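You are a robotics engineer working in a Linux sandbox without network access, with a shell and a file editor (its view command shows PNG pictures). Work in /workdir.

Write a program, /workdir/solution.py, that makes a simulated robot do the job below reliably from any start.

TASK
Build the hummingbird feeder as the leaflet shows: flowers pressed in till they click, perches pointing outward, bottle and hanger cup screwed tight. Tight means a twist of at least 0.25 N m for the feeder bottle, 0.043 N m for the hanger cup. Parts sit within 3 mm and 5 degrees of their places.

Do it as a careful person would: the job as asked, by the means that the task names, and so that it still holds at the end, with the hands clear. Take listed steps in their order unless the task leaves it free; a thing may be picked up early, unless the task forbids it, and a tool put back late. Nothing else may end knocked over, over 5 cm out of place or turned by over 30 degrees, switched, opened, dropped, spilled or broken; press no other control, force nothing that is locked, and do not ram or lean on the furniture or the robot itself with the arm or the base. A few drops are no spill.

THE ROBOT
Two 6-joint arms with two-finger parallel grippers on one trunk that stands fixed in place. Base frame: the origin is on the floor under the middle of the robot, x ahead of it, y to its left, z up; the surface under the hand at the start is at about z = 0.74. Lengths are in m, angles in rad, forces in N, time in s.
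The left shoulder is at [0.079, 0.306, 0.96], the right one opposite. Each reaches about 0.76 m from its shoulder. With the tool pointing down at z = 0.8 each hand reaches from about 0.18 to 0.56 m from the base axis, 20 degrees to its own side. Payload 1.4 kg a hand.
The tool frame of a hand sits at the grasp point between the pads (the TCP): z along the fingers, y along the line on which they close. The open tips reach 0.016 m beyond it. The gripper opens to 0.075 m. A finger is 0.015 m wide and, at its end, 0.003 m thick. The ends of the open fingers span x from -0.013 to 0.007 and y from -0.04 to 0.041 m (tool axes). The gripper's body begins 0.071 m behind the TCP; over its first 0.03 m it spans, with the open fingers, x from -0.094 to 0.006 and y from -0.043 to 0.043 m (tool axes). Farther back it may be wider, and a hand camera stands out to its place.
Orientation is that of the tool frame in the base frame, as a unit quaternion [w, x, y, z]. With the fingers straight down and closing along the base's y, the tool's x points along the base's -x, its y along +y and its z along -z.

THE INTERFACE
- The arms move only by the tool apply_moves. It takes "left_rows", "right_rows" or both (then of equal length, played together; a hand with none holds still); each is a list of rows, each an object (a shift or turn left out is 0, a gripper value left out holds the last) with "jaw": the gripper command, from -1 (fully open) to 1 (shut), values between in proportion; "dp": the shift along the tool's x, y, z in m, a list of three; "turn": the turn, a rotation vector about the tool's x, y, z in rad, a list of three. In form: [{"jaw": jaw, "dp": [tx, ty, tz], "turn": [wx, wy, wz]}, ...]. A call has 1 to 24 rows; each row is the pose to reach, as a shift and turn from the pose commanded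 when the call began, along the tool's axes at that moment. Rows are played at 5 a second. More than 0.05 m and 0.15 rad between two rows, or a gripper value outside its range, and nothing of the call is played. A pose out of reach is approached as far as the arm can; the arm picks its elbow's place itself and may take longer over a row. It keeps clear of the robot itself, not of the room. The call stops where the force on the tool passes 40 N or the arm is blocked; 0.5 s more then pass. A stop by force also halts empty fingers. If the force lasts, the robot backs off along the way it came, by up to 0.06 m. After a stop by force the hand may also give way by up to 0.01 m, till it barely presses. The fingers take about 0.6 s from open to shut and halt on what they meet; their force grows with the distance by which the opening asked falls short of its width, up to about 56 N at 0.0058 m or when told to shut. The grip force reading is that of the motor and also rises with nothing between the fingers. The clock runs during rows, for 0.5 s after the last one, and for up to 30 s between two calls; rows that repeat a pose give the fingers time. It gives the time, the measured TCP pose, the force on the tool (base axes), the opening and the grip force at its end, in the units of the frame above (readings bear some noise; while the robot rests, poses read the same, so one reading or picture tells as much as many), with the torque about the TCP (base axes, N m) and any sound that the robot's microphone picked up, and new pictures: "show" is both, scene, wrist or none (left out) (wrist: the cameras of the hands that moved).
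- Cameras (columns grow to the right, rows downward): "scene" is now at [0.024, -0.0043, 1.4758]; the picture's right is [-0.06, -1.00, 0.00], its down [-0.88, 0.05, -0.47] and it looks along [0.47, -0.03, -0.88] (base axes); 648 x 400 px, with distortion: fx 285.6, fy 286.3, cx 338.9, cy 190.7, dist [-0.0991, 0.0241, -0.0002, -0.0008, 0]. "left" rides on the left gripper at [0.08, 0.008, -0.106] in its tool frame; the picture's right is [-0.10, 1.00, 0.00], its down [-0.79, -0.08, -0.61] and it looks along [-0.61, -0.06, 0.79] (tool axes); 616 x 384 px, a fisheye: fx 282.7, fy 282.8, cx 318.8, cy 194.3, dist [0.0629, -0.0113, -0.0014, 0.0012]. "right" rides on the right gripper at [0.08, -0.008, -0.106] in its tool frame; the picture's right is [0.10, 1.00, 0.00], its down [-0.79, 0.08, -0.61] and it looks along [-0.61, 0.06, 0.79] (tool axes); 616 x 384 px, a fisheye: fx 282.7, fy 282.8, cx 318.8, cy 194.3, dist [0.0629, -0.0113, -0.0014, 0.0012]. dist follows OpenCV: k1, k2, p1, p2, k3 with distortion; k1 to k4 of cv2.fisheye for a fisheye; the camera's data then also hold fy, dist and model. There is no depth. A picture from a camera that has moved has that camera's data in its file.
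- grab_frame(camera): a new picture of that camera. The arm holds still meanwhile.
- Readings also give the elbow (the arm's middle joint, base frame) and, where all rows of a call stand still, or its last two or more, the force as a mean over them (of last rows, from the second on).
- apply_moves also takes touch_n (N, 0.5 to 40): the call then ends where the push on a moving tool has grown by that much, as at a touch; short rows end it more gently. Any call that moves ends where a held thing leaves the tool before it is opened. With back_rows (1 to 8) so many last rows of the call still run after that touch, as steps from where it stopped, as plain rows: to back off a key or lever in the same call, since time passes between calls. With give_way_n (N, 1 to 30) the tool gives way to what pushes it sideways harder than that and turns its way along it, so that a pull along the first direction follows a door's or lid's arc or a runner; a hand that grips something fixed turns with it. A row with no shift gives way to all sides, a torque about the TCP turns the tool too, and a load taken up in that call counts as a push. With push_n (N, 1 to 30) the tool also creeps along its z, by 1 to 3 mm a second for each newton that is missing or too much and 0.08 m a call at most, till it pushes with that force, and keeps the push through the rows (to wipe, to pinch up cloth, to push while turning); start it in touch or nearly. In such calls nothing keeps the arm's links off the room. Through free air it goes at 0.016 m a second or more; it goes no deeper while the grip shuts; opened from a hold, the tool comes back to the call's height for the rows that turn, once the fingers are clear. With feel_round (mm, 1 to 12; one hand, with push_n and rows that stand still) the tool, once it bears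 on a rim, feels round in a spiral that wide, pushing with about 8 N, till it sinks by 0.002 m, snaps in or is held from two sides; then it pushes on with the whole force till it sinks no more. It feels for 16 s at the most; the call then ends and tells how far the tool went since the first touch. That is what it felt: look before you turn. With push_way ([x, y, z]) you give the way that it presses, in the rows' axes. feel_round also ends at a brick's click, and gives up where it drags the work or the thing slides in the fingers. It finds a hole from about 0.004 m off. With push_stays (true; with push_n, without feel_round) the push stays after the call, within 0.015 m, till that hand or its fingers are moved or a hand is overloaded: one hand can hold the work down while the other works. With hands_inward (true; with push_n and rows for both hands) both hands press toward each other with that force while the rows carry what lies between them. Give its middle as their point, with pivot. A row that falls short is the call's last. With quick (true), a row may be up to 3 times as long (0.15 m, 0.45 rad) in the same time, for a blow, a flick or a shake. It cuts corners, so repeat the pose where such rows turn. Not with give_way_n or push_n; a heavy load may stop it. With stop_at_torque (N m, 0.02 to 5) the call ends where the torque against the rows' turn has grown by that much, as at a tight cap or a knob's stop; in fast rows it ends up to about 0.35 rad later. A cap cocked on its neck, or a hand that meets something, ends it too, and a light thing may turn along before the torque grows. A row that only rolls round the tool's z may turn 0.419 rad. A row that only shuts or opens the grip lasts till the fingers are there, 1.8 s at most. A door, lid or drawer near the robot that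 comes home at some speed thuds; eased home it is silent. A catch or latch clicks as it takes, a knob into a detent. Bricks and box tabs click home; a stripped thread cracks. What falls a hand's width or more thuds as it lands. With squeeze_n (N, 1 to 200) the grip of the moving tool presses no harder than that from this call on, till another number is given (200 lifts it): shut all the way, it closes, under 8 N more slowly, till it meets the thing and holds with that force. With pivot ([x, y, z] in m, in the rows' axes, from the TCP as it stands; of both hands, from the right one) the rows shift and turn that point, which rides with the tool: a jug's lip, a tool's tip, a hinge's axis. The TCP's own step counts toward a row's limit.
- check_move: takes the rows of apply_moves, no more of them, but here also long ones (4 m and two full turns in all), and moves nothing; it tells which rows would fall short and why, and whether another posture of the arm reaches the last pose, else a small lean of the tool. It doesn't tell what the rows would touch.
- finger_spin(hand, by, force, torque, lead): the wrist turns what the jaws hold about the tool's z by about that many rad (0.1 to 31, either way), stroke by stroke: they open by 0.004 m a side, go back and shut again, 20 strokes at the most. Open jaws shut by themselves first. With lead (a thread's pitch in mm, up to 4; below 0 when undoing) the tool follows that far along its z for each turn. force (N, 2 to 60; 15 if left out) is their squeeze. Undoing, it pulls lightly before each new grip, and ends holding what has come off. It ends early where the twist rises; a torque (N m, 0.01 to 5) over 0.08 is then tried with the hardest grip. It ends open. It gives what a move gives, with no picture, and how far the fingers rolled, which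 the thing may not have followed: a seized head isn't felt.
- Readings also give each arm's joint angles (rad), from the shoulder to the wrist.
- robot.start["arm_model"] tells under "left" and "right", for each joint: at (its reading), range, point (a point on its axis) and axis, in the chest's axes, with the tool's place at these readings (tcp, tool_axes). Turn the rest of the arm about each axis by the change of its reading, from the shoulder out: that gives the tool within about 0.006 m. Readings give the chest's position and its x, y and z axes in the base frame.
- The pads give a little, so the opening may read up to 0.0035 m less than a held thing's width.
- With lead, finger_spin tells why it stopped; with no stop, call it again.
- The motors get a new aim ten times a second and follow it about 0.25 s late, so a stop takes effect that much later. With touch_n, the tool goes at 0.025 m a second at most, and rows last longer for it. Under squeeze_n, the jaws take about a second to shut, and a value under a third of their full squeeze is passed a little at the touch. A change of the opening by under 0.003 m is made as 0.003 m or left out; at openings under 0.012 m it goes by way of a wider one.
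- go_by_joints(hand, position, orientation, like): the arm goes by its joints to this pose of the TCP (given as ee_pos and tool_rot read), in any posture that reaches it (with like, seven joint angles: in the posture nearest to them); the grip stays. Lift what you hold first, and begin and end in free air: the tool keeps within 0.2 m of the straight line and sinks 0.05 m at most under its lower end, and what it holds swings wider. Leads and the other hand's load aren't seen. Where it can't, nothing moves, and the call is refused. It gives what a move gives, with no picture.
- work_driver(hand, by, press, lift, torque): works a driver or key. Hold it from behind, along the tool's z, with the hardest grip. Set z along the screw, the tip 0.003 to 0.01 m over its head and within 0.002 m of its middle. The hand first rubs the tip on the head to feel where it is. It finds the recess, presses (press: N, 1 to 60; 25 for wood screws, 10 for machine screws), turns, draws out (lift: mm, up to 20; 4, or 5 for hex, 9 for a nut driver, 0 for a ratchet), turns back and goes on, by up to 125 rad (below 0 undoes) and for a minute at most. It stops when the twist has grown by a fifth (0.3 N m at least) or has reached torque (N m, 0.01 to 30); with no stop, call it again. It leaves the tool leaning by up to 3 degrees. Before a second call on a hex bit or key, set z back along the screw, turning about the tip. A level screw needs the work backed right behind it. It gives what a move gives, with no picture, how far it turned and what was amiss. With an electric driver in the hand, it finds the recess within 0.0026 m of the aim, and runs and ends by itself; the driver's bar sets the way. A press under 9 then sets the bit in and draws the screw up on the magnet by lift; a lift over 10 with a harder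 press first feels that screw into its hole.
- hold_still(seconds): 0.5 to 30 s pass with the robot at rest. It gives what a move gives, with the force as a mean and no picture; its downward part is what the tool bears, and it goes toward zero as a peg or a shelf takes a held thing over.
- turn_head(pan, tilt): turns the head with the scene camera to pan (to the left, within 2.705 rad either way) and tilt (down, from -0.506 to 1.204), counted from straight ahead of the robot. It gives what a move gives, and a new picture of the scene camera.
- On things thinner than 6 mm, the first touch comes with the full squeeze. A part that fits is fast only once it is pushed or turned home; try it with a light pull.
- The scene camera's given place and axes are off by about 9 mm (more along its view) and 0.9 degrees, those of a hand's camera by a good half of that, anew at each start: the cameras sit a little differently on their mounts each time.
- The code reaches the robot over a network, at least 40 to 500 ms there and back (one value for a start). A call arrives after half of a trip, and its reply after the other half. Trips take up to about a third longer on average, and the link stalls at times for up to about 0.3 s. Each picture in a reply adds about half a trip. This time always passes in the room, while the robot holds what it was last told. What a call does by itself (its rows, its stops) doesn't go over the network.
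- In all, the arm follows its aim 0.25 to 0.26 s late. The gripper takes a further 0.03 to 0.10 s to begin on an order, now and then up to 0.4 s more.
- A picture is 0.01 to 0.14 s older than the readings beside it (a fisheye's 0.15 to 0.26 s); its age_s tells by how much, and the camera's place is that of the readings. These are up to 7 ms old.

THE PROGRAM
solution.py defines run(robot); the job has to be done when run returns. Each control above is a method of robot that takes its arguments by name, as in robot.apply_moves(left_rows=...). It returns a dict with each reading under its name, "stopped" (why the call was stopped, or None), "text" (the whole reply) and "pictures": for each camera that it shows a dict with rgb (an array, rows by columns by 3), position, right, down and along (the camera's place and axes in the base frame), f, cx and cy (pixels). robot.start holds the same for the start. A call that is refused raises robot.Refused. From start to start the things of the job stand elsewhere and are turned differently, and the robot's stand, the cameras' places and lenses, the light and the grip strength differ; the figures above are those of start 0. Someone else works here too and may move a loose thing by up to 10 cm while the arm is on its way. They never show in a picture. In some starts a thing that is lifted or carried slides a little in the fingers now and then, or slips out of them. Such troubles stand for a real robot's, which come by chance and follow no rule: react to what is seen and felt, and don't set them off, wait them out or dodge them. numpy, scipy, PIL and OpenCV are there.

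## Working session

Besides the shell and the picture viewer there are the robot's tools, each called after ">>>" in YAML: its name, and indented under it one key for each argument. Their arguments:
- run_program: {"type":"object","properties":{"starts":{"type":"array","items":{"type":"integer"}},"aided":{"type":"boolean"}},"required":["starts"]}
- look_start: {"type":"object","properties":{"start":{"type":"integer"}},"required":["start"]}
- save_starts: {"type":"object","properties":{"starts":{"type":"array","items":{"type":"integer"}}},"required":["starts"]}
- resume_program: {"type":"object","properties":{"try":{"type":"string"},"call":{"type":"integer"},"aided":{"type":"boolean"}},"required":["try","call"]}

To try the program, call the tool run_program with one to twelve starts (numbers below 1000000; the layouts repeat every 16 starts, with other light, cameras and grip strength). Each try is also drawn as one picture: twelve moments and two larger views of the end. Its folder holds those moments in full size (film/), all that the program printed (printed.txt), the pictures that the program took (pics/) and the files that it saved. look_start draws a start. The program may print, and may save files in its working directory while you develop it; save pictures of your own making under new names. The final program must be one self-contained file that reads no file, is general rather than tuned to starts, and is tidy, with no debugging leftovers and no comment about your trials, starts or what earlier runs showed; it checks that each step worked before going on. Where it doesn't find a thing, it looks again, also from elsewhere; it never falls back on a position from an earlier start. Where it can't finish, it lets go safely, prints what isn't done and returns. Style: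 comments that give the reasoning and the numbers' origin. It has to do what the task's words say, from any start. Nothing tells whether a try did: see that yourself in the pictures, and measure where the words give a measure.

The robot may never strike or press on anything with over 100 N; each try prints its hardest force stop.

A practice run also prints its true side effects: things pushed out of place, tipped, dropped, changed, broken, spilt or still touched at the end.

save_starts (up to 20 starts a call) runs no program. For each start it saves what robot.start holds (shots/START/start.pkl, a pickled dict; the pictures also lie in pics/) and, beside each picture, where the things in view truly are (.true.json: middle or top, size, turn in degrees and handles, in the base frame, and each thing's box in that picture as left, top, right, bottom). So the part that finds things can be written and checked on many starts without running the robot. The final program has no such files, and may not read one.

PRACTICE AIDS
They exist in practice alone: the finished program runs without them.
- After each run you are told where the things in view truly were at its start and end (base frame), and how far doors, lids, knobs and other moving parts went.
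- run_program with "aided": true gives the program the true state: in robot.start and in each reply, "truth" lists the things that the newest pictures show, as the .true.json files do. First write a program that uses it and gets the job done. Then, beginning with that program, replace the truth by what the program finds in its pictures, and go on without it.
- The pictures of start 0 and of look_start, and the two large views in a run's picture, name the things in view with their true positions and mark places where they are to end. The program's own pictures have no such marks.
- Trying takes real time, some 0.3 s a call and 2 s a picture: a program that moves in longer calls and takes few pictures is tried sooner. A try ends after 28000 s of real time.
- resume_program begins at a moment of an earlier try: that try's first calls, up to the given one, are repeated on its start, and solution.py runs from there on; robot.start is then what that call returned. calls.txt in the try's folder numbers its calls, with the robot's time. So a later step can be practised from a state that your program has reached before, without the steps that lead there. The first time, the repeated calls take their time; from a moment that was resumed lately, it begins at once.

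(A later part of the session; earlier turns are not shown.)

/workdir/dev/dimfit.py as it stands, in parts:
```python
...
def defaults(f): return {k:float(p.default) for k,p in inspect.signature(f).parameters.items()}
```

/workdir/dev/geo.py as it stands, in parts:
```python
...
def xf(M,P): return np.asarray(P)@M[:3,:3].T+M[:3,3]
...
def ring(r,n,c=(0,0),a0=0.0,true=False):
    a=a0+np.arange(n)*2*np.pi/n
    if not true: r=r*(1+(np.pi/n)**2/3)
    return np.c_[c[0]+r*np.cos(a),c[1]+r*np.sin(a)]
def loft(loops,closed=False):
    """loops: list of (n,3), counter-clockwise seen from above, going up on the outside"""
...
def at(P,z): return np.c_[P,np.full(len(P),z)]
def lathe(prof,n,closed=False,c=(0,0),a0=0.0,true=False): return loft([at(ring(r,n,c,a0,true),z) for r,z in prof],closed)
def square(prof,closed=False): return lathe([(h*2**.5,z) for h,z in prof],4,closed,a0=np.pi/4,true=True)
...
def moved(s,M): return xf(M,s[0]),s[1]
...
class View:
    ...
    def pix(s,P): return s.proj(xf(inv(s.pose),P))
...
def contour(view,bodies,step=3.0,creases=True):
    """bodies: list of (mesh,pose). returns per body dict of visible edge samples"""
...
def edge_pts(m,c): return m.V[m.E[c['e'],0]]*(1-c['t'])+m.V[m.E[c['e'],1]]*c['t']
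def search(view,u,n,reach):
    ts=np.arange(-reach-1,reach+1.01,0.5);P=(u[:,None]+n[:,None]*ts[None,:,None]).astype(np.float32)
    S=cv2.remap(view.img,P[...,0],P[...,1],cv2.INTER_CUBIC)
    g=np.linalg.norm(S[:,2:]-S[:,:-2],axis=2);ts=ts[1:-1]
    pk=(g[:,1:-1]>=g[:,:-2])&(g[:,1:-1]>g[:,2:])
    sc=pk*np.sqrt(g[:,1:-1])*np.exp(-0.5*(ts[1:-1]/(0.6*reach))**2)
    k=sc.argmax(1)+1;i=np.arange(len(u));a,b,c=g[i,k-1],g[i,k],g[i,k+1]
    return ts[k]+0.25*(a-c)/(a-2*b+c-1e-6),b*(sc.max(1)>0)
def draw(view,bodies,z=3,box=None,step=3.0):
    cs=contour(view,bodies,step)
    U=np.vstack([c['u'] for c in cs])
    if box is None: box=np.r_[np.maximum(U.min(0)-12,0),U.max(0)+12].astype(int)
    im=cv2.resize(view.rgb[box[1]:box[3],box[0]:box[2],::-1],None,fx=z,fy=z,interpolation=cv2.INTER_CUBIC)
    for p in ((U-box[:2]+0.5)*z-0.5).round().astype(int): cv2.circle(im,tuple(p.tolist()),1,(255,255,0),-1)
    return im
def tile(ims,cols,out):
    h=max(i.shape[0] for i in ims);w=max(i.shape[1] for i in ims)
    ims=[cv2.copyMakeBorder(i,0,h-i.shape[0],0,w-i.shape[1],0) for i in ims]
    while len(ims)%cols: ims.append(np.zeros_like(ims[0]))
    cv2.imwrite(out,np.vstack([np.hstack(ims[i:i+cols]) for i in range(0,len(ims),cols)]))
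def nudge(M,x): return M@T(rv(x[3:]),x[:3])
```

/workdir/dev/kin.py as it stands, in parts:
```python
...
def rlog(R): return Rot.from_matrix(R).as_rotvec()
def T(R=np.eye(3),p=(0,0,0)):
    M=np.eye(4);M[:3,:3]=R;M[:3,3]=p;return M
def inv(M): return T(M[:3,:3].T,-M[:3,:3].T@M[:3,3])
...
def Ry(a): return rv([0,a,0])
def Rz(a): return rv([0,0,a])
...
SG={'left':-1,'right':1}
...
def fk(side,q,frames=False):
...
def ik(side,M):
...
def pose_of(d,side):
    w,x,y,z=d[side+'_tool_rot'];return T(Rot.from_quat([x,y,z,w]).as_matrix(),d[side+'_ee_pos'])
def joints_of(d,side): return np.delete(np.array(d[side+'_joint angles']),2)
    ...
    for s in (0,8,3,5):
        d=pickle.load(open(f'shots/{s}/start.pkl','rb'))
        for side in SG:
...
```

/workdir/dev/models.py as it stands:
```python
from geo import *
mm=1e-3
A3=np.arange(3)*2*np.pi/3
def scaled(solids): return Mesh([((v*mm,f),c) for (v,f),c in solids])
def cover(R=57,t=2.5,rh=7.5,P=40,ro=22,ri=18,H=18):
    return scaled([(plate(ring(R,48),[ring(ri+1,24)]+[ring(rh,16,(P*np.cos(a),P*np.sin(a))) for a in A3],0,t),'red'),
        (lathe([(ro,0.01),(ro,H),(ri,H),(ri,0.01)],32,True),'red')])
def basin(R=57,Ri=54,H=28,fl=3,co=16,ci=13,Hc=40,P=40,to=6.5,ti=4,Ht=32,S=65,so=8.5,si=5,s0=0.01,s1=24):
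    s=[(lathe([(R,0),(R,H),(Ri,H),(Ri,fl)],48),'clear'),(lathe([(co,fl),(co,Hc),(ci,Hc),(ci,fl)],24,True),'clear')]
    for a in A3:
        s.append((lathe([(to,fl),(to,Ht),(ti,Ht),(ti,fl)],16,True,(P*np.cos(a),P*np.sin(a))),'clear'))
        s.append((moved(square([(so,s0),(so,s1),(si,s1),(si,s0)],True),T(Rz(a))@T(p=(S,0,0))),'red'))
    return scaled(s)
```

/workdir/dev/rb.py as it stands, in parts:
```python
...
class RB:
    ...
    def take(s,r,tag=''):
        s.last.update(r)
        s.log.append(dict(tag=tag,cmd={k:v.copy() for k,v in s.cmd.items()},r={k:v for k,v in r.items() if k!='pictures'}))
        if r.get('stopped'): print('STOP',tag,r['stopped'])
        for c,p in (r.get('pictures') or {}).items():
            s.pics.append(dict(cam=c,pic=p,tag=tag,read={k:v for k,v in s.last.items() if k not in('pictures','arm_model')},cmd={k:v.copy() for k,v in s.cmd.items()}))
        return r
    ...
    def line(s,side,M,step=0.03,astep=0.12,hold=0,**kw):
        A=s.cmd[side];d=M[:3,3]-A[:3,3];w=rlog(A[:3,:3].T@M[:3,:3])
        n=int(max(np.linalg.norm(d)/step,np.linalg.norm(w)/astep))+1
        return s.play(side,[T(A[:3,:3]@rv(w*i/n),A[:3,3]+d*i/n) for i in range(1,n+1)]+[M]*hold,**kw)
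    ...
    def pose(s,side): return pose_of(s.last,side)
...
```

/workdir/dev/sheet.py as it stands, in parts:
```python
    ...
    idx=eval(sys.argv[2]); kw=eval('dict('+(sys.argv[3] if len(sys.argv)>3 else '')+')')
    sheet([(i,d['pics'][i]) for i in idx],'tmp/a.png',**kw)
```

```bash
cd /workdir; cat > dev/cal3.py <<'EOF'
import sys; sys.path.insert(0,'dev')
from geo import *
import pickle
np.set_printoptions(precision=2,suppress=True,linewidth=190)
P0=T(Rz(np.radians(124-90)),[0.274,0.066,0.74])
def mount0(side):
    s=SG[side];R=np.c_[[0.1*s,1,0],[-0.79,0.08*s,-0.61],[-0.61,0.06*s,0.79]];u,_,vt=np.linalg.svd(R);return T(u@vt,[0.08,-0.008*s,-0.106])
def grav(side,q):
    F=fk(side,q,True);s=SG[side]
    com=[(1,[0,0,.13],1.2),(2,[.12,0,.05],0.9),(3,[.05,0,.03],0.45),(4,[0,0,0],0.35),(5,[-.03,0,-.10],0.8)]
    ax=[F[0][:3,2]*s,F[1][:3,1],F[2][:3,1],F[3][:3,1],-s*F[4][:3,2],s*F[5][:3,2]]
    org=[F[i][:3,3] for i in range(5)]+[F[4][:3,3]]
    t=np.zeros(6)
    for k,c,m in com:
        p=xf(F[k],c)
        for j in range(k+1): t[j]+=ax[j]@np.cross(p-org[j],[0,0,-9.8*m])
    return t
def model(side,x,q,g,s):
    dq=x[:6]+x[18:24]*g+x[24:30]*np.tanh(g/0.05)+x[30:36]*s
    B=T(p=[0.06,-0.3*SG[side],0.92])
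    return nudge(B,x[12:18])@inv(B)@fk(side,q+dq),nudge(mount0(side),x[6:12])
def gn(f,x,it=3):
    for _ in range(it):
        r=f(x);J=np.stack([(f(x+e*1e-6)-r)/1e-6 for e in np.eye(len(x))],1);x=x-np.linalg.lstsq(J,r,rcond=None)[0]
    return x
if __name__=='__main__':
  out=pickle.load(open('tmp/cal1.pkl','rb'));cal={}
  for run in out:
    D={}
    for side in SG:
        R=[r for r in out[run] if r['cam']==side and r['q']>0.65 and not r['tag'].startswith('jaw')]
        Q=np.array([joints_of(r['read'],side) for r in R])
        Q1=np.array([ik(side,pose_of(r['read'],side)) for r in R])
        Q2=np.array([ik(side,r['vpose']@inv(mount0(side))) for r in R])
        print('joint vs pose',(Q-Q1).std(0)*1e3,'joint vs cam',(Q-Q2).std(0)*1e3,(Q-Q2).mean(0)*1e3)
        D[side]=[[(q,grav(side,q),np.clip((ik(side,r['cmd'][side])-q)/0.004,-1,1),inv(r['vpose'])@r['P']) for r,q in zip(R,QQ)] for QQ in(Q,Q1,Q2,(Q+Q1+Q2)/3)]
    for which,base in((0,1),(1,1),(2,1),(3,1e-3),(3,1)):
        sig=np.r_[[.03]*6,[.01]*3,[.01]*3,[.002*base]*3,[.01*base,.01*base,1e-6],[.005]*6,[.005]*6,[.005]*6]
        def res(x):
            o=[]
            for k,side in enumerate(SG):
                for q,g,s,O in D[side][which]:
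                    H,C=model(side,x[36*k:36*k+36],q,g,s);E=inv(H@C@O)@nudge(P0,x[72:])
                    o.append(np.r_[E[:3,3]/0.0005,rlog(E[:3,:3])/0.003])
            return np.r_[np.ravel(o),x/np.r_[sig,sig,.01,.01,1e-5,1e-5,1e-5,.03]]
        x=gn(res,np.zeros(78),2);e=res(x)[:-78].reshape(-1,6)*([.5]*3+[.172]*3);n=len(D['left'][0])
        print(run,which,base,'rms',e[:n].std(0),e[n:].std(0),'cover',x[72:]*1e3)
    for k in range(2): print((x[36*k:36*k+36]*1e3).reshape(-1,6))
    cal[run]={side:x[36*k:36*k+36] for k,side in enumerate(SG)}
  pickle.dump(cal,open('tmp/cal3.pkl','wb'))
EOF
time OMP_NUM_THREADS=1 python3 dev/cal3.py
```

```text
joint vs pose [0.73 0.9  1.16 1.15 0.87 1.23] joint vs cam [1.11 1.63 2.08 1.54 1.02 1.11] [ 0.07 -0.49  6.16 -4.87  2.41 -3.83]
joint vs pose [0.68 1.14 1.62 1.54 1.06 1.18] joint vs cam [0.87 1.8  2.72 1.76 0.92 0.84] [-3.18 -3.34  6.62 -2.82  0.43 -3.37]
005_start5 0 1 rms [0.41 0.37 0.34 0.12 0.14 0.13] [0.57 0.57 0.48 0.16 0.15 0.12] cover [ -8.02   6.37   0.     0.     0.   -18.71]
005_start5 1 1 rms [0.32 0.27 0.28 0.12 0.15 0.13] [0.47 0.47 0.41 0.17 0.16 0.11] cover [ -7.82   6.49   0.     0.     0.   -17.65]
005_start5 2 1 rms [0.28 0.26 0.3  0.11 0.14 0.11] [0.42 0.56 0.41 0.15 0.14 0.09] cover [ -8.08   6.46   0.     0.     0.   -19.27]
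005_start5 3 0.001 rms [0.38 0.53 0.62 0.15 0.18 0.11] [0.64 0.52 0.78 0.21 0.17 0.12] cover [ -7.08   5.81   0.     0.     0.   -15.55]
005_start5 3 1 rms [0.29 0.27 0.28 0.11 0.14 0.12] [0.45 0.49 0.4  0.16 0.15 0.1 ] cover [ -7.96   6.44   0.     0.     0.   -18.51]
[[ 18.44   0.04   8.86  11.77   9.45 -47.66]
 [ -3.95   0.19 -11.3    4.58  -2.96   4.99]
 [ -0.14   1.24  -0.05   1.09 -16.47  -0.  ]
 [  0.     0.83   0.83   4.98   5.68   0.05]
 [ -0.     0.     0.25   1.92   1.68   2.41]
 [ -2.85  -0.62  -0.    -0.57  -0.41  -0.76]]
[[-17.2    8.65   3.1   54.55 -24.23   7.55]
 [ -1.17   1.54  14.73  -6.64   4.5    4.67]
 [  0.55  -1.28  -3.93  -1.15 -23.51  -0.  ]
 [ -0.     0.59   0.8   11.83  -0.24  -0.01]
 [  0.     0.24   0.09   0.66   2.77   1.36]
 [ -2.99  -0.88  -0.01  -0.35   0.17  -0.76]]
joint vs pose [0.8  0.96 1.27 1.38 0.87 1.2 ] joint vs cam [1.07 1.1  1.26 1.76 1.05 1.31] [ 0.7   1.62  2.46 -4.62  0.02 -0.99]
joint vs pose [0.81 0.98 1.53 1.63 0.88 1.05] joint vs cam [1.44 1.27 1.98 1.54 0.79 1.31] [ 0.58  2.98 -5.53  4.1   1.23 -2.45]
005_start21 0 1 rms [0.64 0.44 0.32 0.2  0.16 0.19] [0.63 0.73 0.61 0.2  0.21 0.17] cover [ -7.9    4.97   0.     0.     0.   -20.13]
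005_start21 1 1 rms [0.55 0.31 0.29 0.19 0.17 0.18] [0.47 0.68 0.59 0.2  0.2  0.17] cover [ -8.09   4.82   0.     0.     0.   -20.37]
005_start21 2 1 rms [0.54 0.29 0.33 0.18 0.15 0.17] [0.48 0.67 0.6  0.2  0.2  0.16] cover [ -8.42   4.28   0.     0.     0.   -21.08]
005_start21 3 0.001 rms [0.63 0.54 0.6  0.2  0.2  0.17] [0.76 0.73 0.96 0.26 0.22 0.22] cover [ -7.13   4.22   0.     0.     0.   -17.19]
005_start21 3 1 rms [0.54 0.31 0.29 0.19 0.16 0.18] [0.49 0.66 0.58 0.2  0.2  0.16] cover [ -8.12   4.68   0.     0.     0.   -20.5 ]
[[ 17.91   5.99   9.48  14.06   8.72 -38.6 ]
 [ -3.51  -3.03  -3.63  -8.5    0.79   6.55]
 [ -0.19   0.76  -0.41  -1.24 -17.75  -0.  ]
 [  0.     0.4   -0.59   7.99   7.84   0.25]
 [  0.     0.17   0.26   1.62   1.41   2.83]
 [ -2.63  -0.62   0.14  -0.26  -0.37  -0.48]]
[[-17.07  18.4    0.37  57.71 -23.3   14.21]
 [ -1.84   2.63 -13.93 -11.75   5.03   6.22]
 [  0.57  -0.73  -4.42   0.01 -30.35  -0.  ]
 [ -0.     0.43   0.78   9.81   0.4    0.38]
 [ -0.     0.51   0.01   0.5    1.63   3.33]
 [ -2.57  -1.17  -0.15  -0.48   0.41  -1.06]]
real	0m34.849s
user	0m34.702s
sys	0m0.088s
```

```bash
cd /workdir; cat > dev/load.py <<'EOF'
import sys; sys.path.insert(0,'/workdir/dev')
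from cal3 import *
from models import *
import glob,json
CAL=pickle.load(open('/workdir/tmp/cal3.pkl','rb'))['005_start5']
def hand(side,M):
    q=ik(side,M);return model(side,CAL[side],q,grav(side,q),np.zeros(6))
def calview(pic,side,name=''):
    v=View(pic,name);H,C=hand(side,v.read@inv(mount0(side)));v.pose=H@C;v.side=side;return v
def views006():
    names=[]
    for n,k in [('flower',7),('basin',5),('fboard',3),('basin',7),('bottle',8),('cup',9),('perch',9),('pboard',4),('rack',3)]: names+=[n]*k
    fs=[f for f in sorted(glob.glob('/workdir/runs/006_start5/pics/*.png')) if 'scene' not in f and '000_' not in f]
    out={}
    for n,f in zip(names,fs):
        pic=json.load(open(f[:-3]+'json'));pic['rgb']=cv2.imread(f)[:,:,::-1].copy()
        out.setdefault(n,[]).append(calview(pic,'left' if 'left' in f else 'right',f))
    return out
EOF
python3 - <<'EOF'
import sys; sys.path.insert(0,'dev')
from load import *
d=pickle.load(open('runs/007_start5/data.pkl','rb'))
ims=[]
for i,p in enumerate(d['pics']):
    if p['cam']=='left' and p['tag'] in ('hand0 0','hand2 0','hand2 1','hand4 1','hand5 1','hand1 1'):
        v=calview(p['pic'],'left');H,_=hand('right',pose_of(p['read'],'right'))
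        im=(255*(v.rgb[0:300,150:460,::-1]/255.)**0.6).astype(np.uint8);im=cv2.resize(im,None,fx=2,fy=2,interpolation=cv2.INTER_CUBIC)
        for P,c in [([0,0,0],(0,0,255)),([0,.0375,.016],(0,255,0)),([0,-.0375,.016],(0,255,0)),([.08,-.008,-.106],(255,0,0)),([-.044,0,-.1663],(255,0,255)),([-.094,.043,-.071],(0,255,255)),([.006,.043,-.071],(0,255,255)),([-.094,-.043,-.071],(0,255,255)),([.006,-.043,-.071],(0,255,255))]:
            cv2.circle(im,tuple(((v.pix(xf(H,P))-[150,0])*2).astype(int).tolist()),3,c,-1)
        cv2.putText(im,p['tag'],(4,20),0,.7,(255,0,0),2);ims.append(im)
tile(ims,3,'tmp/a.png')
EOF
```

```text
(no output)
```

View /workdir/tmp/a.png

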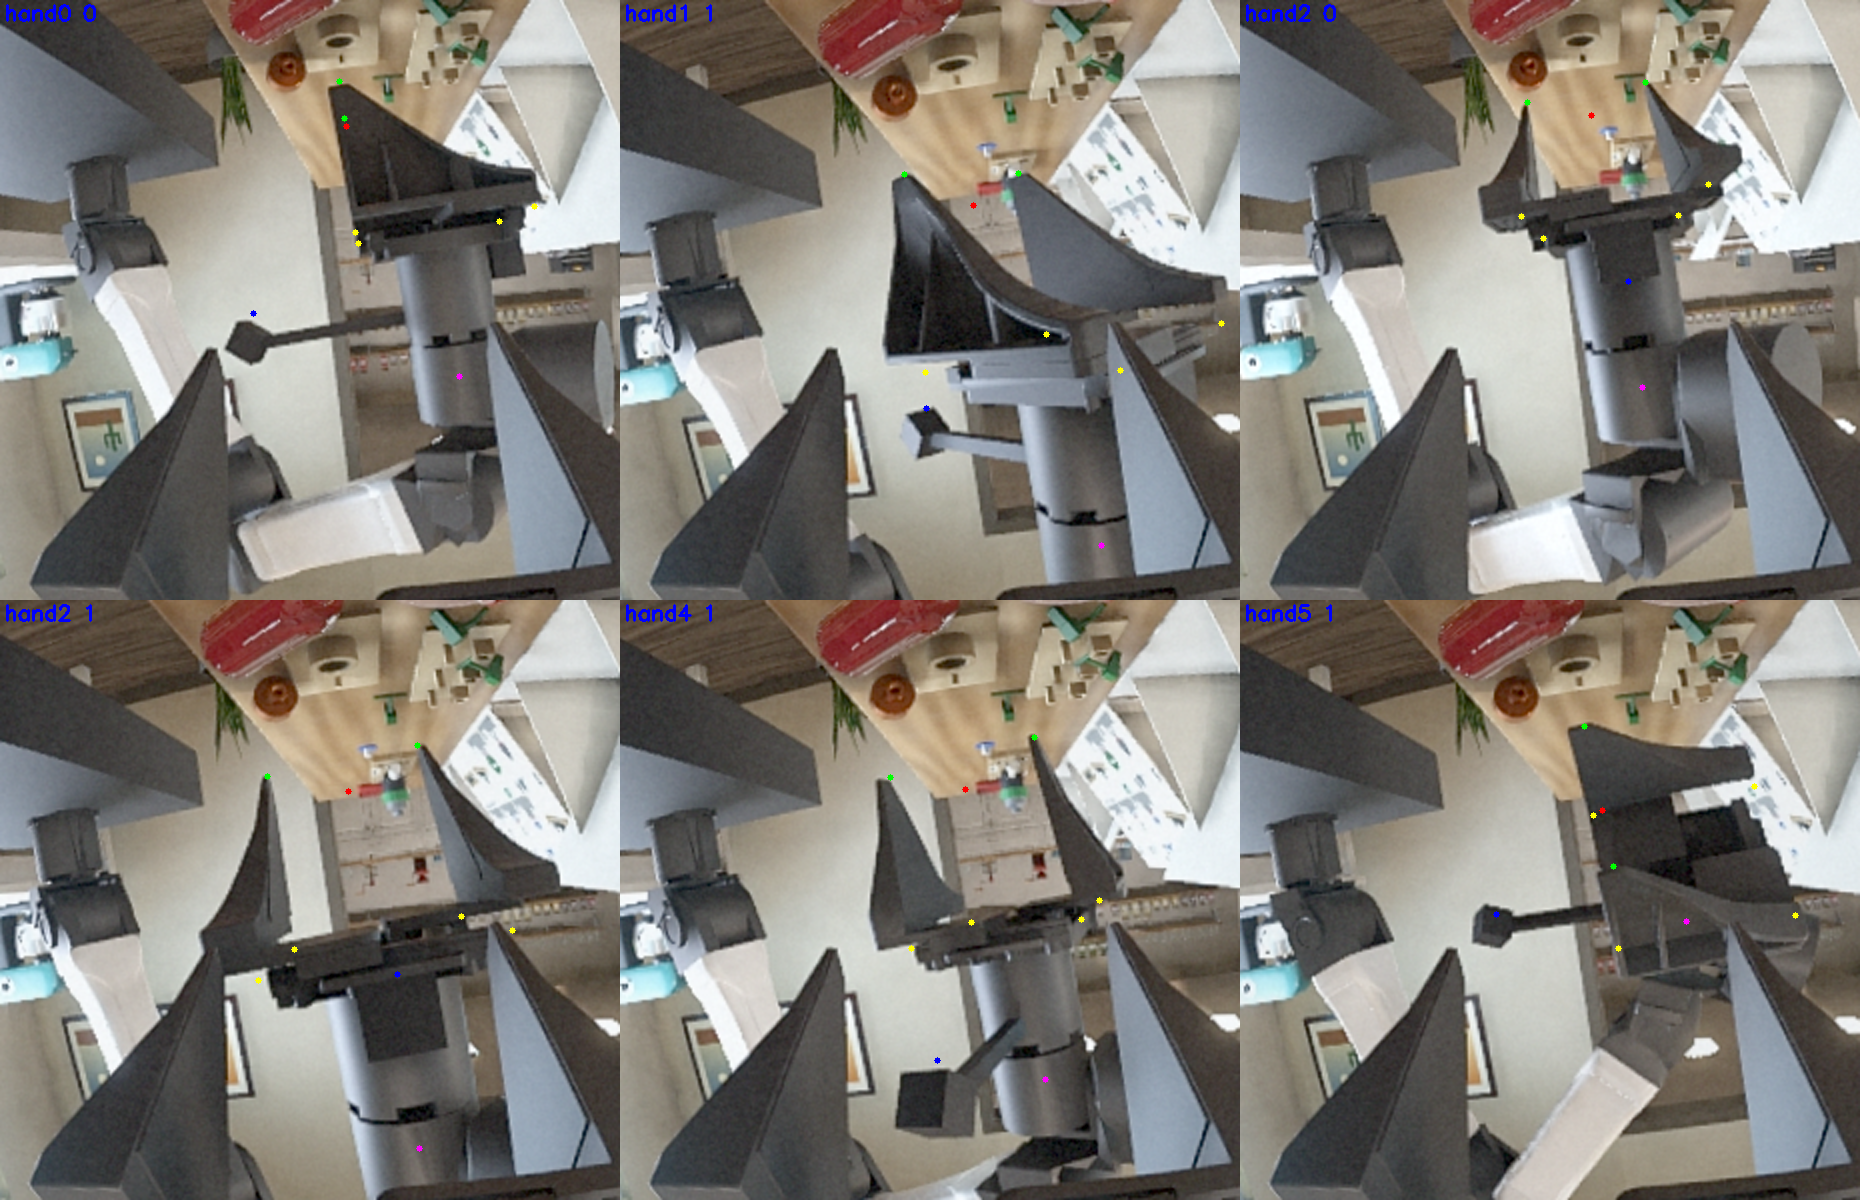

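```bash
cd /workdir; cat >> dev/models.py <<'EOF'
ZS=[16,8,0,-10,-20,-30,-42,-56]
def fingers(width=75,z0=15,xa=5,xb=7,m0=-5,m1=-9,m2=-13,m3=-19,m4=-27,m5=-38,m6=-58,m7=-90,t0=2,t1=3,t2=4,t3=6,t4=9,t5=13,t6=18,t7=24,i0=0,i7=1):
    loops=[]
    for k in range(7,-1,-1):
        z=ZS[k] if k else z0;u=(16-ZS[k])/72;x1=xa+(xb-xa)*u;x0=[m0,m1,m2,m3,m4,m5,m6,m7][k];t=[t0,t1,t2,t3,t4,t5,t6,t7][k];i=i0+(i7-i0)*u
        loops.append(at(np.array([[x1,i],[x1,t],[x0,t],[x0,i]])+[0,width/2],z))
    V,F=loft(loops)
    return scaled([((V,F),'dark'),((V*[1,-1,1],F[:,::-1]),'dark')])
def rod(a,b,r,n=10):
    a,b=np.array(a,float),np.array(b,float);d=b-a;L=np.linalg.norm(d)
    return moved(lathe([(r,0),(r,L)],n),T(Rot.align_vectors([d/L],[[0,0,1]])[0].as_matrix(),a))
def flower(H=23.5,h=15,rs=3.6,ch=1,pc=8,pr=4.6):
    s=[(lathe([(rs-ch,0),(rs,ch*1.3),(rs,h+1)],12),'yellow'),(lathe([(pc,h+.01),(pc,H-.01)],6,true=True),'yellow')]
    return scaled(s+[(lathe([(pr,h),(pr,H)],12,c=c),'yellow') for c in ring(pc,6,true=True)])
def perch(bx=6.5,by=6.5,H=34,h=17,p=4.7,pt=3.2,ht=3,zr=23,L=34,r=2.3,W=21,r2=2.5):
    b=[at(np.array([[bx,by],[-bx,by],[-bx,-by],[bx,-by]]),z) for z in(h,H)]
    return scaled([(loft(b),'green'),(square([(pt,0),(p,ht),(p,h+1)]),'green'),(rod([0,0,zr],[L,0,zr],r),'green'),(rod([L,-W,zr],[L,W,zr],r2),'green')])
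def cup(rb=8,hb=13,R=23,H=35,Ri=21.5,rr=8,zr=49.5,w=1.4,ri=4):
    c=ring(rr,12);tor=moved(lathe([(rr+w*np.cos(a),w*np.sin(a)) for a in np.arange(6)*np.pi/3],14,True),T(Rx(np.pi/2),[0,0,zr]))
    return scaled([(lathe([(ri,9),(ri,0),(rb,0),(rb,hb),(R,hb),(R,H),(Ri,H),(Ri,hb+2)],24),'copper'),(rod([0,0,hb],[0,0,zr-rr],w,6),'copper'),(tor,'copper')])
def bottle(rn=12.5,hn=20,r0=18,R=30.3,h1=32,h2=120,r3=19,h3=133,rc=15,hc=137,rs=4,H=147):
    return scaled([(lathe([(rn,0),(rn,hn+1)],20),'red'),(lathe([(r0,hn),(R,h1),(R,h2),(r3,h3)],8,true=True,a0=np.pi/8),'red'),(lathe([(rc,h3-1),(rc,hc)],20),'red'),(lathe([(rs,hc-1),(rs,H)],10),'red')])
EOF
cat >> dev/dimfit.py <<'EOF'
def dimfit2(build,par,free,views,P,sched,psig=(.01,.01,.01,.1,.1,.1),vs=(0.0007,0.004),only=None,minstr=8,creases=True,occ=None,dw=1.0):
    """shared object pose P; every view has a pose nuisance"""
    par=dict(par);n=len(views);acc=np.zeros((n+1,6));P0=P.copy()
    for reach,fitdims in sched:
        m=build(**par);ms=[build(**{**par,k:par[k]+0.01}) for k in free] if fitdims else []
        nf=len(ms);N=nf+6*n+6;H=np.zeros((N,N));g=np.zeros(N);stat=[]
        for i,v in enumerate(views):
            Pi=nudge(P,acc[i])
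            c=contour(v,[(m,Pi)]+(occ(v) if occ else []),2.0,creases)[0]
            if only:
                k=only(c);c={a:b[k] for a,b in c.items()}
            if not len(c['u']): continue
            X=edge_pts(m,c);r,st=search(v,c['u'],c['n'],reach)
            f=lambda Q,Y:((v.pix(xf(Q,Y))-c['u'])*c['n']).sum(1)
            J=np.zeros((len(X),N))
            for k,mk in enumerate(ms):
                Y=mk.V[m.E[c['e'],0]]*(1-c['t'])+mk.V[m.E[c['e'],1]]*c['t'];J[:,k]=f(Pi,Y)/0.01
            for k in range(6): J[:,N-6+k]=J[:,nf+6*i+k]=f(nudge(Pi,np.eye(6)[k]*1e-6),X)/1e-6
            w=np.clip(st/minstr-0.5,0,1)/(1+(r/(0.3*reach))**2)**2/(0.3*reach)**2
            H+=J.T@(J*w[:,None]);g+=J.T@(w*r);stat.append(round(float(np.median(np.abs(r))),2))
        pw=np.r_[[vs[0]]*3+[vs[1]]*3];pw=np.r_[np.tile(pw,n),psig]**-2.
        H+=np.diag(np.r_[[dw]*nf,pw]);g[nf:]-=pw*acc.ravel()
        x=np.linalg.solve(H,g)
        for k in range(nf): par[free[k]]+=x[k]
        acc+=x[nf:].reshape(-1,6);P=nudge(P,x[-6:])
    print({k:round(float(v),2) for k,v in par.items()},stat)
    return par,P,[nudge(P,a) for a in acc[:-1]]
EOF
python3 - <<'EOF'
import sys; sys.path.insert(0,'dev')
from load import *
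from dimfit import *
d=pickle.load(open('runs/007_start5/data.pkl','rb'))
vs=[]
for p in d['pics']:
    if p['cam']=='left' and p['tag'][-1]=='1' and p['tag'][4] in '01234':
        v=calview(p['pic'],'left');H,_=hand('right',pose_of(p['read'],'right'));v.pose=inv(H)@v.pose;vs.append(v)
for run in('005_start5','005_start21'):
  d=pickle.load(open(f'runs/{run}/data.pkl','rb'));cal=pickle.load(open('tmp/cal3.pkl','rb'))[run]
  for p in d['pics']:
    if p['tag'] in('jaw0.075',):
        v=View(p['pic']);v.pose=nudge(mount0(p['cam']),cal[p['cam']][6:12]);vs.append(v)
par=defaults(fingers)
free=[k for k in par if k not in('width','i0')]
par,P,ps=dimfit2(fingers,par,free,vs,np.eye(4),[(8,1)]*4+[(5,1)]*4+[(3,1)]*4+[(2,1)]*3,psig=[1e-5]*6,vs=(0.001,0.006),creases=False,only=lambda c:c['co']=='')
for p in ps: print(p[:3,3]*1e3,np.degrees(rlog(p[:3,:3])))
tile([draw(v,[(fingers(**par),p)],2.2 if i<5 else 1.2) for i,(v,p) in enumerate(zip(vs,ps))],5,'tmp/a.png')
EOF
```

```text
{'width': 75.0, 'z0': 14.81, 'xa': 7.53, 'xb': 7.75, 'm0': -3.83, 'm1': -11.79, 'm2': -19.98, 'm3': -28.33, 'm4': -37.24, 'm5': -45.66, 'm6': -62.16, 'm7': -96.33, 't0': 3.0, 't1': 4.02, 't2': 5.53, 't3': 7.07, 't4': 11.07, 't5': 15.35, 't6': 20.45, 't7': 25.98, 'i0': 0.0, 'i7': 3.85} [0.39, 0.37, 0.28, 0.32, 0.24, 0.31, 0.26, 0.32, 0.33]
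[-0.21 -1.19 -0.52] [-0.1   0.27  0.29]
[-1.42  1.47 -1.52] [-0.38 -0.11  1.17]
[ 1.04 -0.05  0.15] [-0.2   0.21  0.04]
[ 2.94 -0.96 -0.28] [ 0.06 -0.09 -0.2 ]
[-0.1  -2.28 -0.61] [ 0.21 -0.05 -0.07]
[-1.03 -0.1   0.36] [-0.08  0.11  0.06]
[-0.99 -0.68  1.21] [-0.2   0.18  0.42]
[-0.84  0.21  0.93] [-0.19  0.25  0.41]
[-0.13 -0.86 -0.07] [-0.19  0.12 -0.05]
```

View /workdir/tmp/a.png

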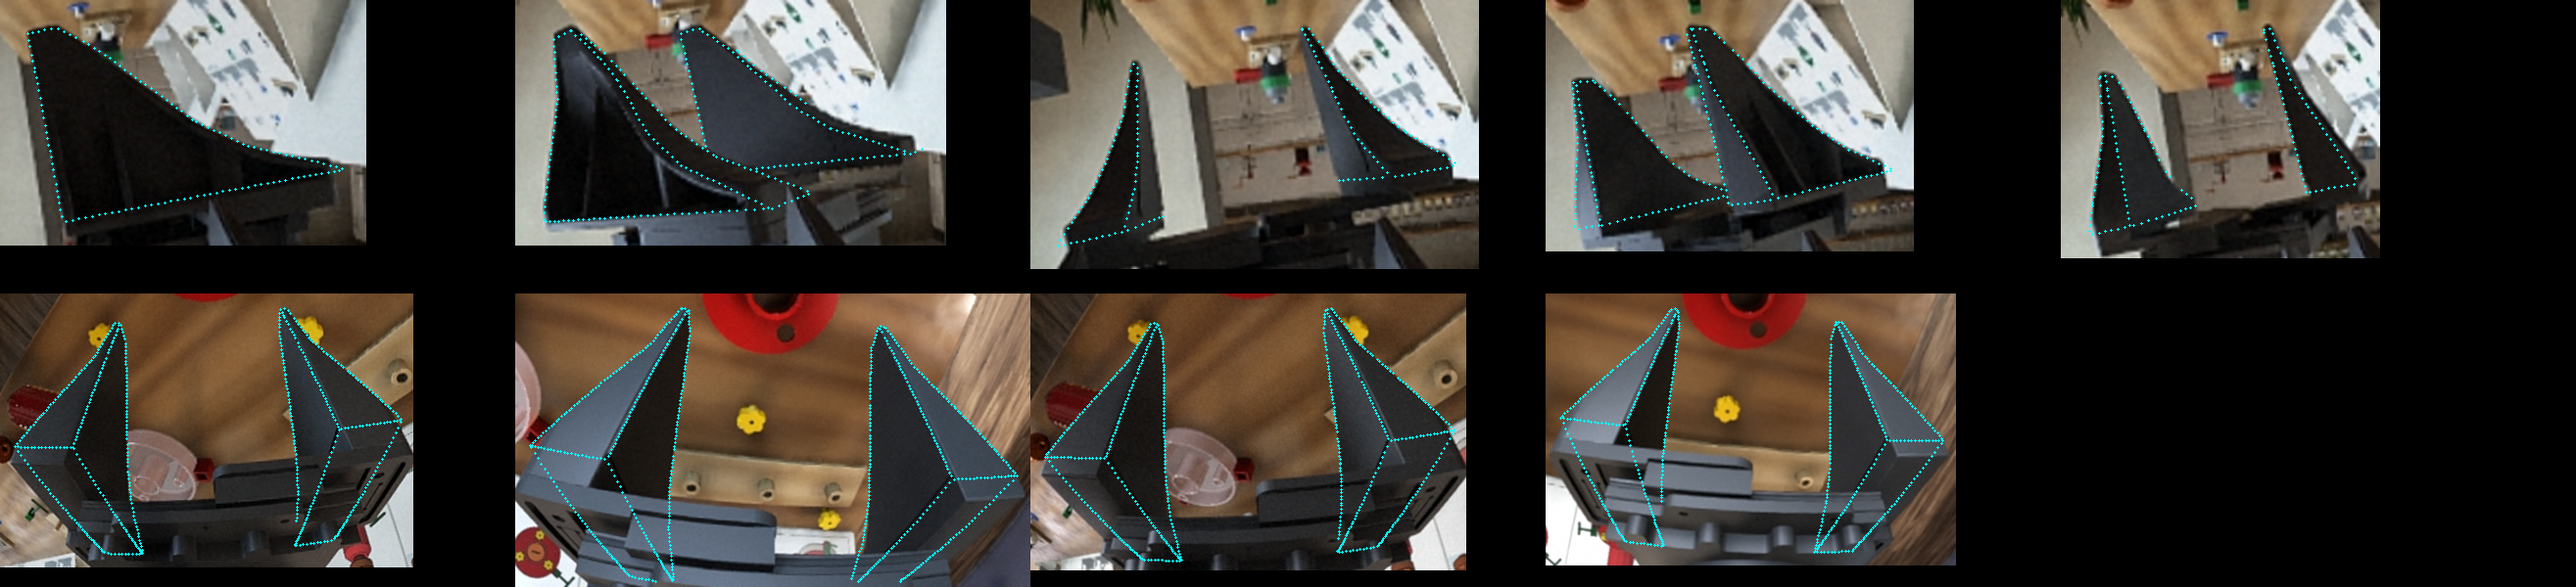

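```bash
cd /workdir
python3 - <<'EOF'
import sys; sys.path.insert(0,'dev')
from load import *
S=np.full((900,1500,3),255,np.uint8)
col={'feeder cover':(0,0,255),'feeder bottle':(100,0,150),'feeder flower':(0,200,220),'feeder perch':(0,150,0),'hanger cup':(0,100,255),'feeder basin':(255,0,255),'flower board':(255,100,0),'table':(80,80,80)}
rng=np.random.default_rng(0)
def put(px,c,n,ref):
    px=px.reshape(-1,3)+4;px=px[rng.integers(len(px),size=n)]
    a=np.log(px[:,0]/px[:,1]);b=np.log(px[:,1]/px[:,2])
    for x,y in zip(a,b): cv2.circle(S,(int(400+x*400),int(700-y*330)),1,c,-1)
tabs=[]
for s in range(16):
    d=pickle.load(open(f'shots/{s}/start.pkl','rb'))
    for cam,p in d['pictures'].items():
        v=View(p);tr=json.load(open(f'shots/{s}/pics/000_{cam}.true.json'))['things']
        a=np.log((v.img[...,0]+4)/(v.img[...,1]+4));b=np.log((v.img[...,1]+4)/(v.img[...,2]+4))
        for t in tr:
            if t['name'] in col and 'box' in t:
                l,u,r,w=t['box'];px=v.img[max(u+(w-u)//4,0):w-(w-u)//4,max(l+(r-l)//4,0):r-(r-l)//4]
                if px.size: put(px,col[t['name']],40,None)
        bx=[t for t in json.load(open(f'shots/{s}/pics/000_scene.true.json'))['things'] if t['name']=='feeder basin'][0]['centre']
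        P=np.c_[rng.uniform(bx[0]-0.1,bx[0]+0.05,300),rng.uniform(-0.5,0.3,300),np.full(300,.74)];u=v.pix(P).astype(int);u=u[(u>0).all(1)&(u[:,0]<600)&(u[:,1]<380)]
        px=v.img[u[:,1],u[:,0]];px=px[px[:,0]>1.15*px[:,2]]
        if len(px)>10: put(px,col['table'],60,None);tabs.append(np.median(px,0))
for x in np.arange(-1,2.6,.5): cv2.putText(S,str(x),(int(400+x*400),890),0,.5,(0,0,0));cv2.line(S,(int(400+x*400),0),(int(400+x*400),880),(200,200,200))
for y in np.arange(-.5,2.1,.5): cv2.putText(S,str(y),(5,int(700-y*330)),0,.5,(0,0,0));cv2.line(S,(0,int(700-y*330)),(1500,int(700-y*330)),(200,200,200))
cv2.imwrite('tmp/a.png',S)
t=np.array(tabs)+4;print(np.percentile(np.log(t[:,0]/t[:,1]),[0,10,50,90,100]),np.percentile(np.log(t[:,1]/t[:,2]),[0,10,50,90,100]),np.percentile(t[:,0],[0,10,50,90,100]))
EOF
```

```text
[0.06 0.25 0.31 0.37 0.43] [0.22 0.31 0.4  0.46 0.52] [ 88.78 104.3  127.69 156.31 179.21]
```

View /workdir/tmp/a.png

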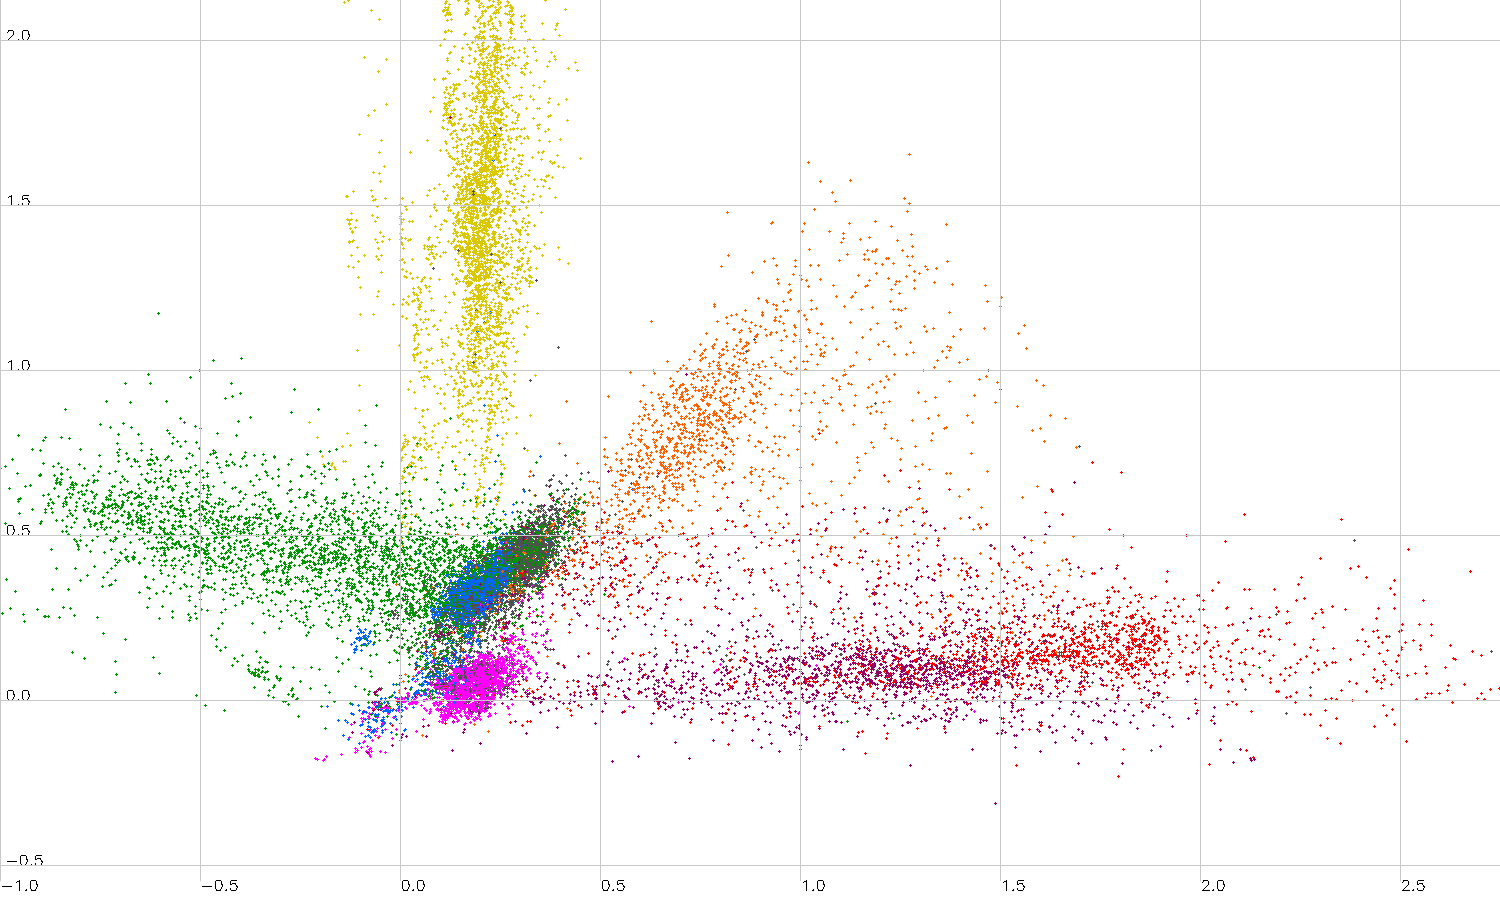

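```bash
cd /workdir; cat > dev/dims.py <<'EOF'
import sys; sys.path.insert(0,'dev')
from load import *
from dimfit import *
def masks(v):
    L=np.log(v.img+4);a=L[...,0]-L[...,1];b=L[...,1]-L[...,2]
    return dict(red=(a-b>0.4),yellow=(b-a>0.6)&(a>-0.1),green=(a<-0.1)&(b>0.15),copper=(a+b>1.15)&(abs(a-b)<0.5))
def sil(v,m,P):
    im=np.zeros(v.rgb.shape[:2],np.uint8);u=(v.pix(xf(P,m.V))*16).astype(np.int32)
    for t in u[m.F]: cv2.fillConvexPoly(im,t,1,8,4)
    return im>0
def best(vs,m,col,cands):
    ms=[masks(v)[col] for v in vs];sc=[sum((2.*k[sil(v,m,P)]-1).sum() for v,k in zip(vs,ms)) for P in cands];return cands[int(np.argmax(sc))]
V=views006()
def occ(v): return [(FING,v.pose@inv(nudge(mount0(v.side),CAL[v.side][6:12])))]
FING=fingers(**{'width': 75.0, 'z0': 14.81, 'xa': 7.53, 'xb': 7.75, 'm0': -3.83, 'm1': -11.79, 'm2': -19.98, 'm3': -28.33, 'm4': -37.24, 'm5': -45.66, 'm6': -62.16, 'm7': -96.33, 't0': 3.0, 't1': 4.02, 't2': 5.53, 't3': 7.07, 't4': 11.07, 't5': 15.35, 't6': 20.45, 't7': 25.98, 'i0': 0.0, 'i7': 3.85})
W=T(Rz(-0.0185),[0,0,0]);W[:3,3]=np.array([0.274-0.0102,0.066+0.0008,0])-W[:3,:3]@[0.274,0.066,0]
sched=[(10,0)]*4+[(7,0)]*3+[(5,1)]*4+[(3,1)]*4+[(2,1)]*4
name=sys.argv[1]
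if name=='flower':
    build=flower;P=best(V[name][:2],flower(),'yellow',[W@T(Rz(a),[0.386,0.08,0.74]) for a in np.arange(0,1.05,.1)]);z=5
if name=='basin':
    build=basin;P=W@T(Rz(np.pi),[0.4255,-0.17,0.74]);z=2
if name=='bottle':
    build=bottle;P=best(V[name][:2],bottle(),'red',[W@T(Rz(a)@Ry(np.pi/2),[0.29,-0.201,0.768])@T(p=[0,0,-0.0735]) for a in np.radians([132,-48])]);z=2
if name=='cup':
    build=cup;P=best(V[name][:2],cup(),'copper',[W@T(Rz(a)@Ry(np.pi/2)@Rz(b),[0.261,-0.406,0.763])@T(p=[0,0,-0.0295]) for a in np.arange(0,6.3,.2) for b in (0,.8,1.6,2.4)]);z=3.3
if name=='perch':
    build=perch;P=best(V[name][:2],perch(),'green',[W@T(Rz(np.radians(87)+a)@Ry(np.radians(34)),[0.389,-0.544,0.747])@T(p=[-0.015+dx,0,-0.017]) for a in np.arange(4)*np.pi/2 for dx in(-.004,0,.004)]);z=4
par=defaults(build);par.update(eval(sys.argv[2]) if len(sys.argv)>2 else {})
free=[k for k in par if k not in('s0',)]
par,P,ps=dimfit2(build,par,free,V[name],P,sched,occ=occ,vs=(0.001,0.004),only=(lambda c:(c['co']!=c['ci'])) if name in('bottle',) else None)
m=build(**par);print(P[:3,3],np.degrees(Rot.from_matrix(P[:3,:3]).as_euler('ZYX')),'size',np.ptp(m.V,axis=0)*1e3,'zmin',xf(P,m.V)[:,2].min())
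tile([draw(v,[(m,p)],z) for v,p in list(zip(V[name],ps))[-8:]],4,f'tmp/{name}.png')
EOF
export OMP_NUM_THREADS=1; for n in flower basin bottle cup perch; do python3 dev/dims.py $n; done; python3 -c "
import sys; sys.path.insert(0,'dev')
from geo import *
a=[cv2.imread(f'tmp/{n}.png') for n in('flower','perch')];w=max(i.shape[1] for i in a)
cv2.imwrite('tmp/a.png',np.vstack([cv2.copyMakeBorder(i,0,0,0,w-i.shape[1],0) for i in a]))"
```

```text
{'H': 22.15, 'h': 13.75, 'rs': 3.58, 'ch': -0.13, 'pc': 6.79, 'pr': 5.01} [0.47, 0.45, 0.5, 0.5, 0.4, 0.5, 0.38]
[0.38 0.08 0.74] [ 0.42  0.27 -0.09] size [23.83 22.01 22.32] zmin 0.7423376540958938
{'R': 56.53, 'Ri': 53.05, 'H': 22.89, 'fl': -1.15, 'co': 17.06, 'ci': 13.66, 'Hc': 35.27, 'P': 39.77, 'to': 7.13, 'ti': 4.35, 'Ht': 28.94, 'S': 65.0, 'so': 8.3, 'si': 5.27, 's0': 0.01, 's1': 19.09} [0.22, 0.23, 0.21, 0.2, 0.24, 0.3, 0.19, 0.22, 0.24, 0.24, 0.25, 0.23]
[ 0.41 -0.17  0.74] [179.12   0.43  -0.04] size [129.92 135.27  36.42] zmin 0.7423420130477862
{'rn': 12.58, 'hn': 20.12, 'r0': 17.85, 'R': 30.12, 'h1': 30.75, 'h2': 121.38, 'r3': 19.01, 'h3': 133.08, 'rc': 15.69, 'hc': 136.61, 'rs': 3.75, 'H': 147.0} [0.58, 0.64, 0.65, 0.59, 0.58, 0.64, 0.58, 0.57]
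[ 0.32 -0.26  0.77] [ 45.28  88.39 -84.4 ] size [ 55.65  55.65 147.  ] zmin 0.7394688410905502
{'rb': 8.32, 'hb': 13.05, 'R': 22.4, 'H': 33.06, 'Ri': 21.91, 'rr': 8.81, 'zr': 48.07, 'w': 0.71, 'ri': 4.0} [0.24, 0.55, 0.47, 0.38, 0.29, 0.26, 0.28, 0.32, 0.36]
[ 0.25 -0.38  0.76] [ -2.61  86.   105.53] size [45.05 45.05 57.51] zmin 0.7397240803483183
{'bx': 6.6, 'by': 6.44, 'H': 32.01, 'h': 16.7, 'p': 5.05, 'pt': 4.84, 'ht': 1.44, 'zr': 22.96, 'L': 33.53, 'r': 2.36, 'W': 20.87, 'r2': 2.44} [0.31, 0.29, 0.47, 0.28, 0.6, 0.33, 0.36, 0.32, 0.5]
[ 0.37 -0.57  0.74] [86.85 36.08  0.16] size [42.65 41.75 32.01] zmin 0.7387751780266192
```

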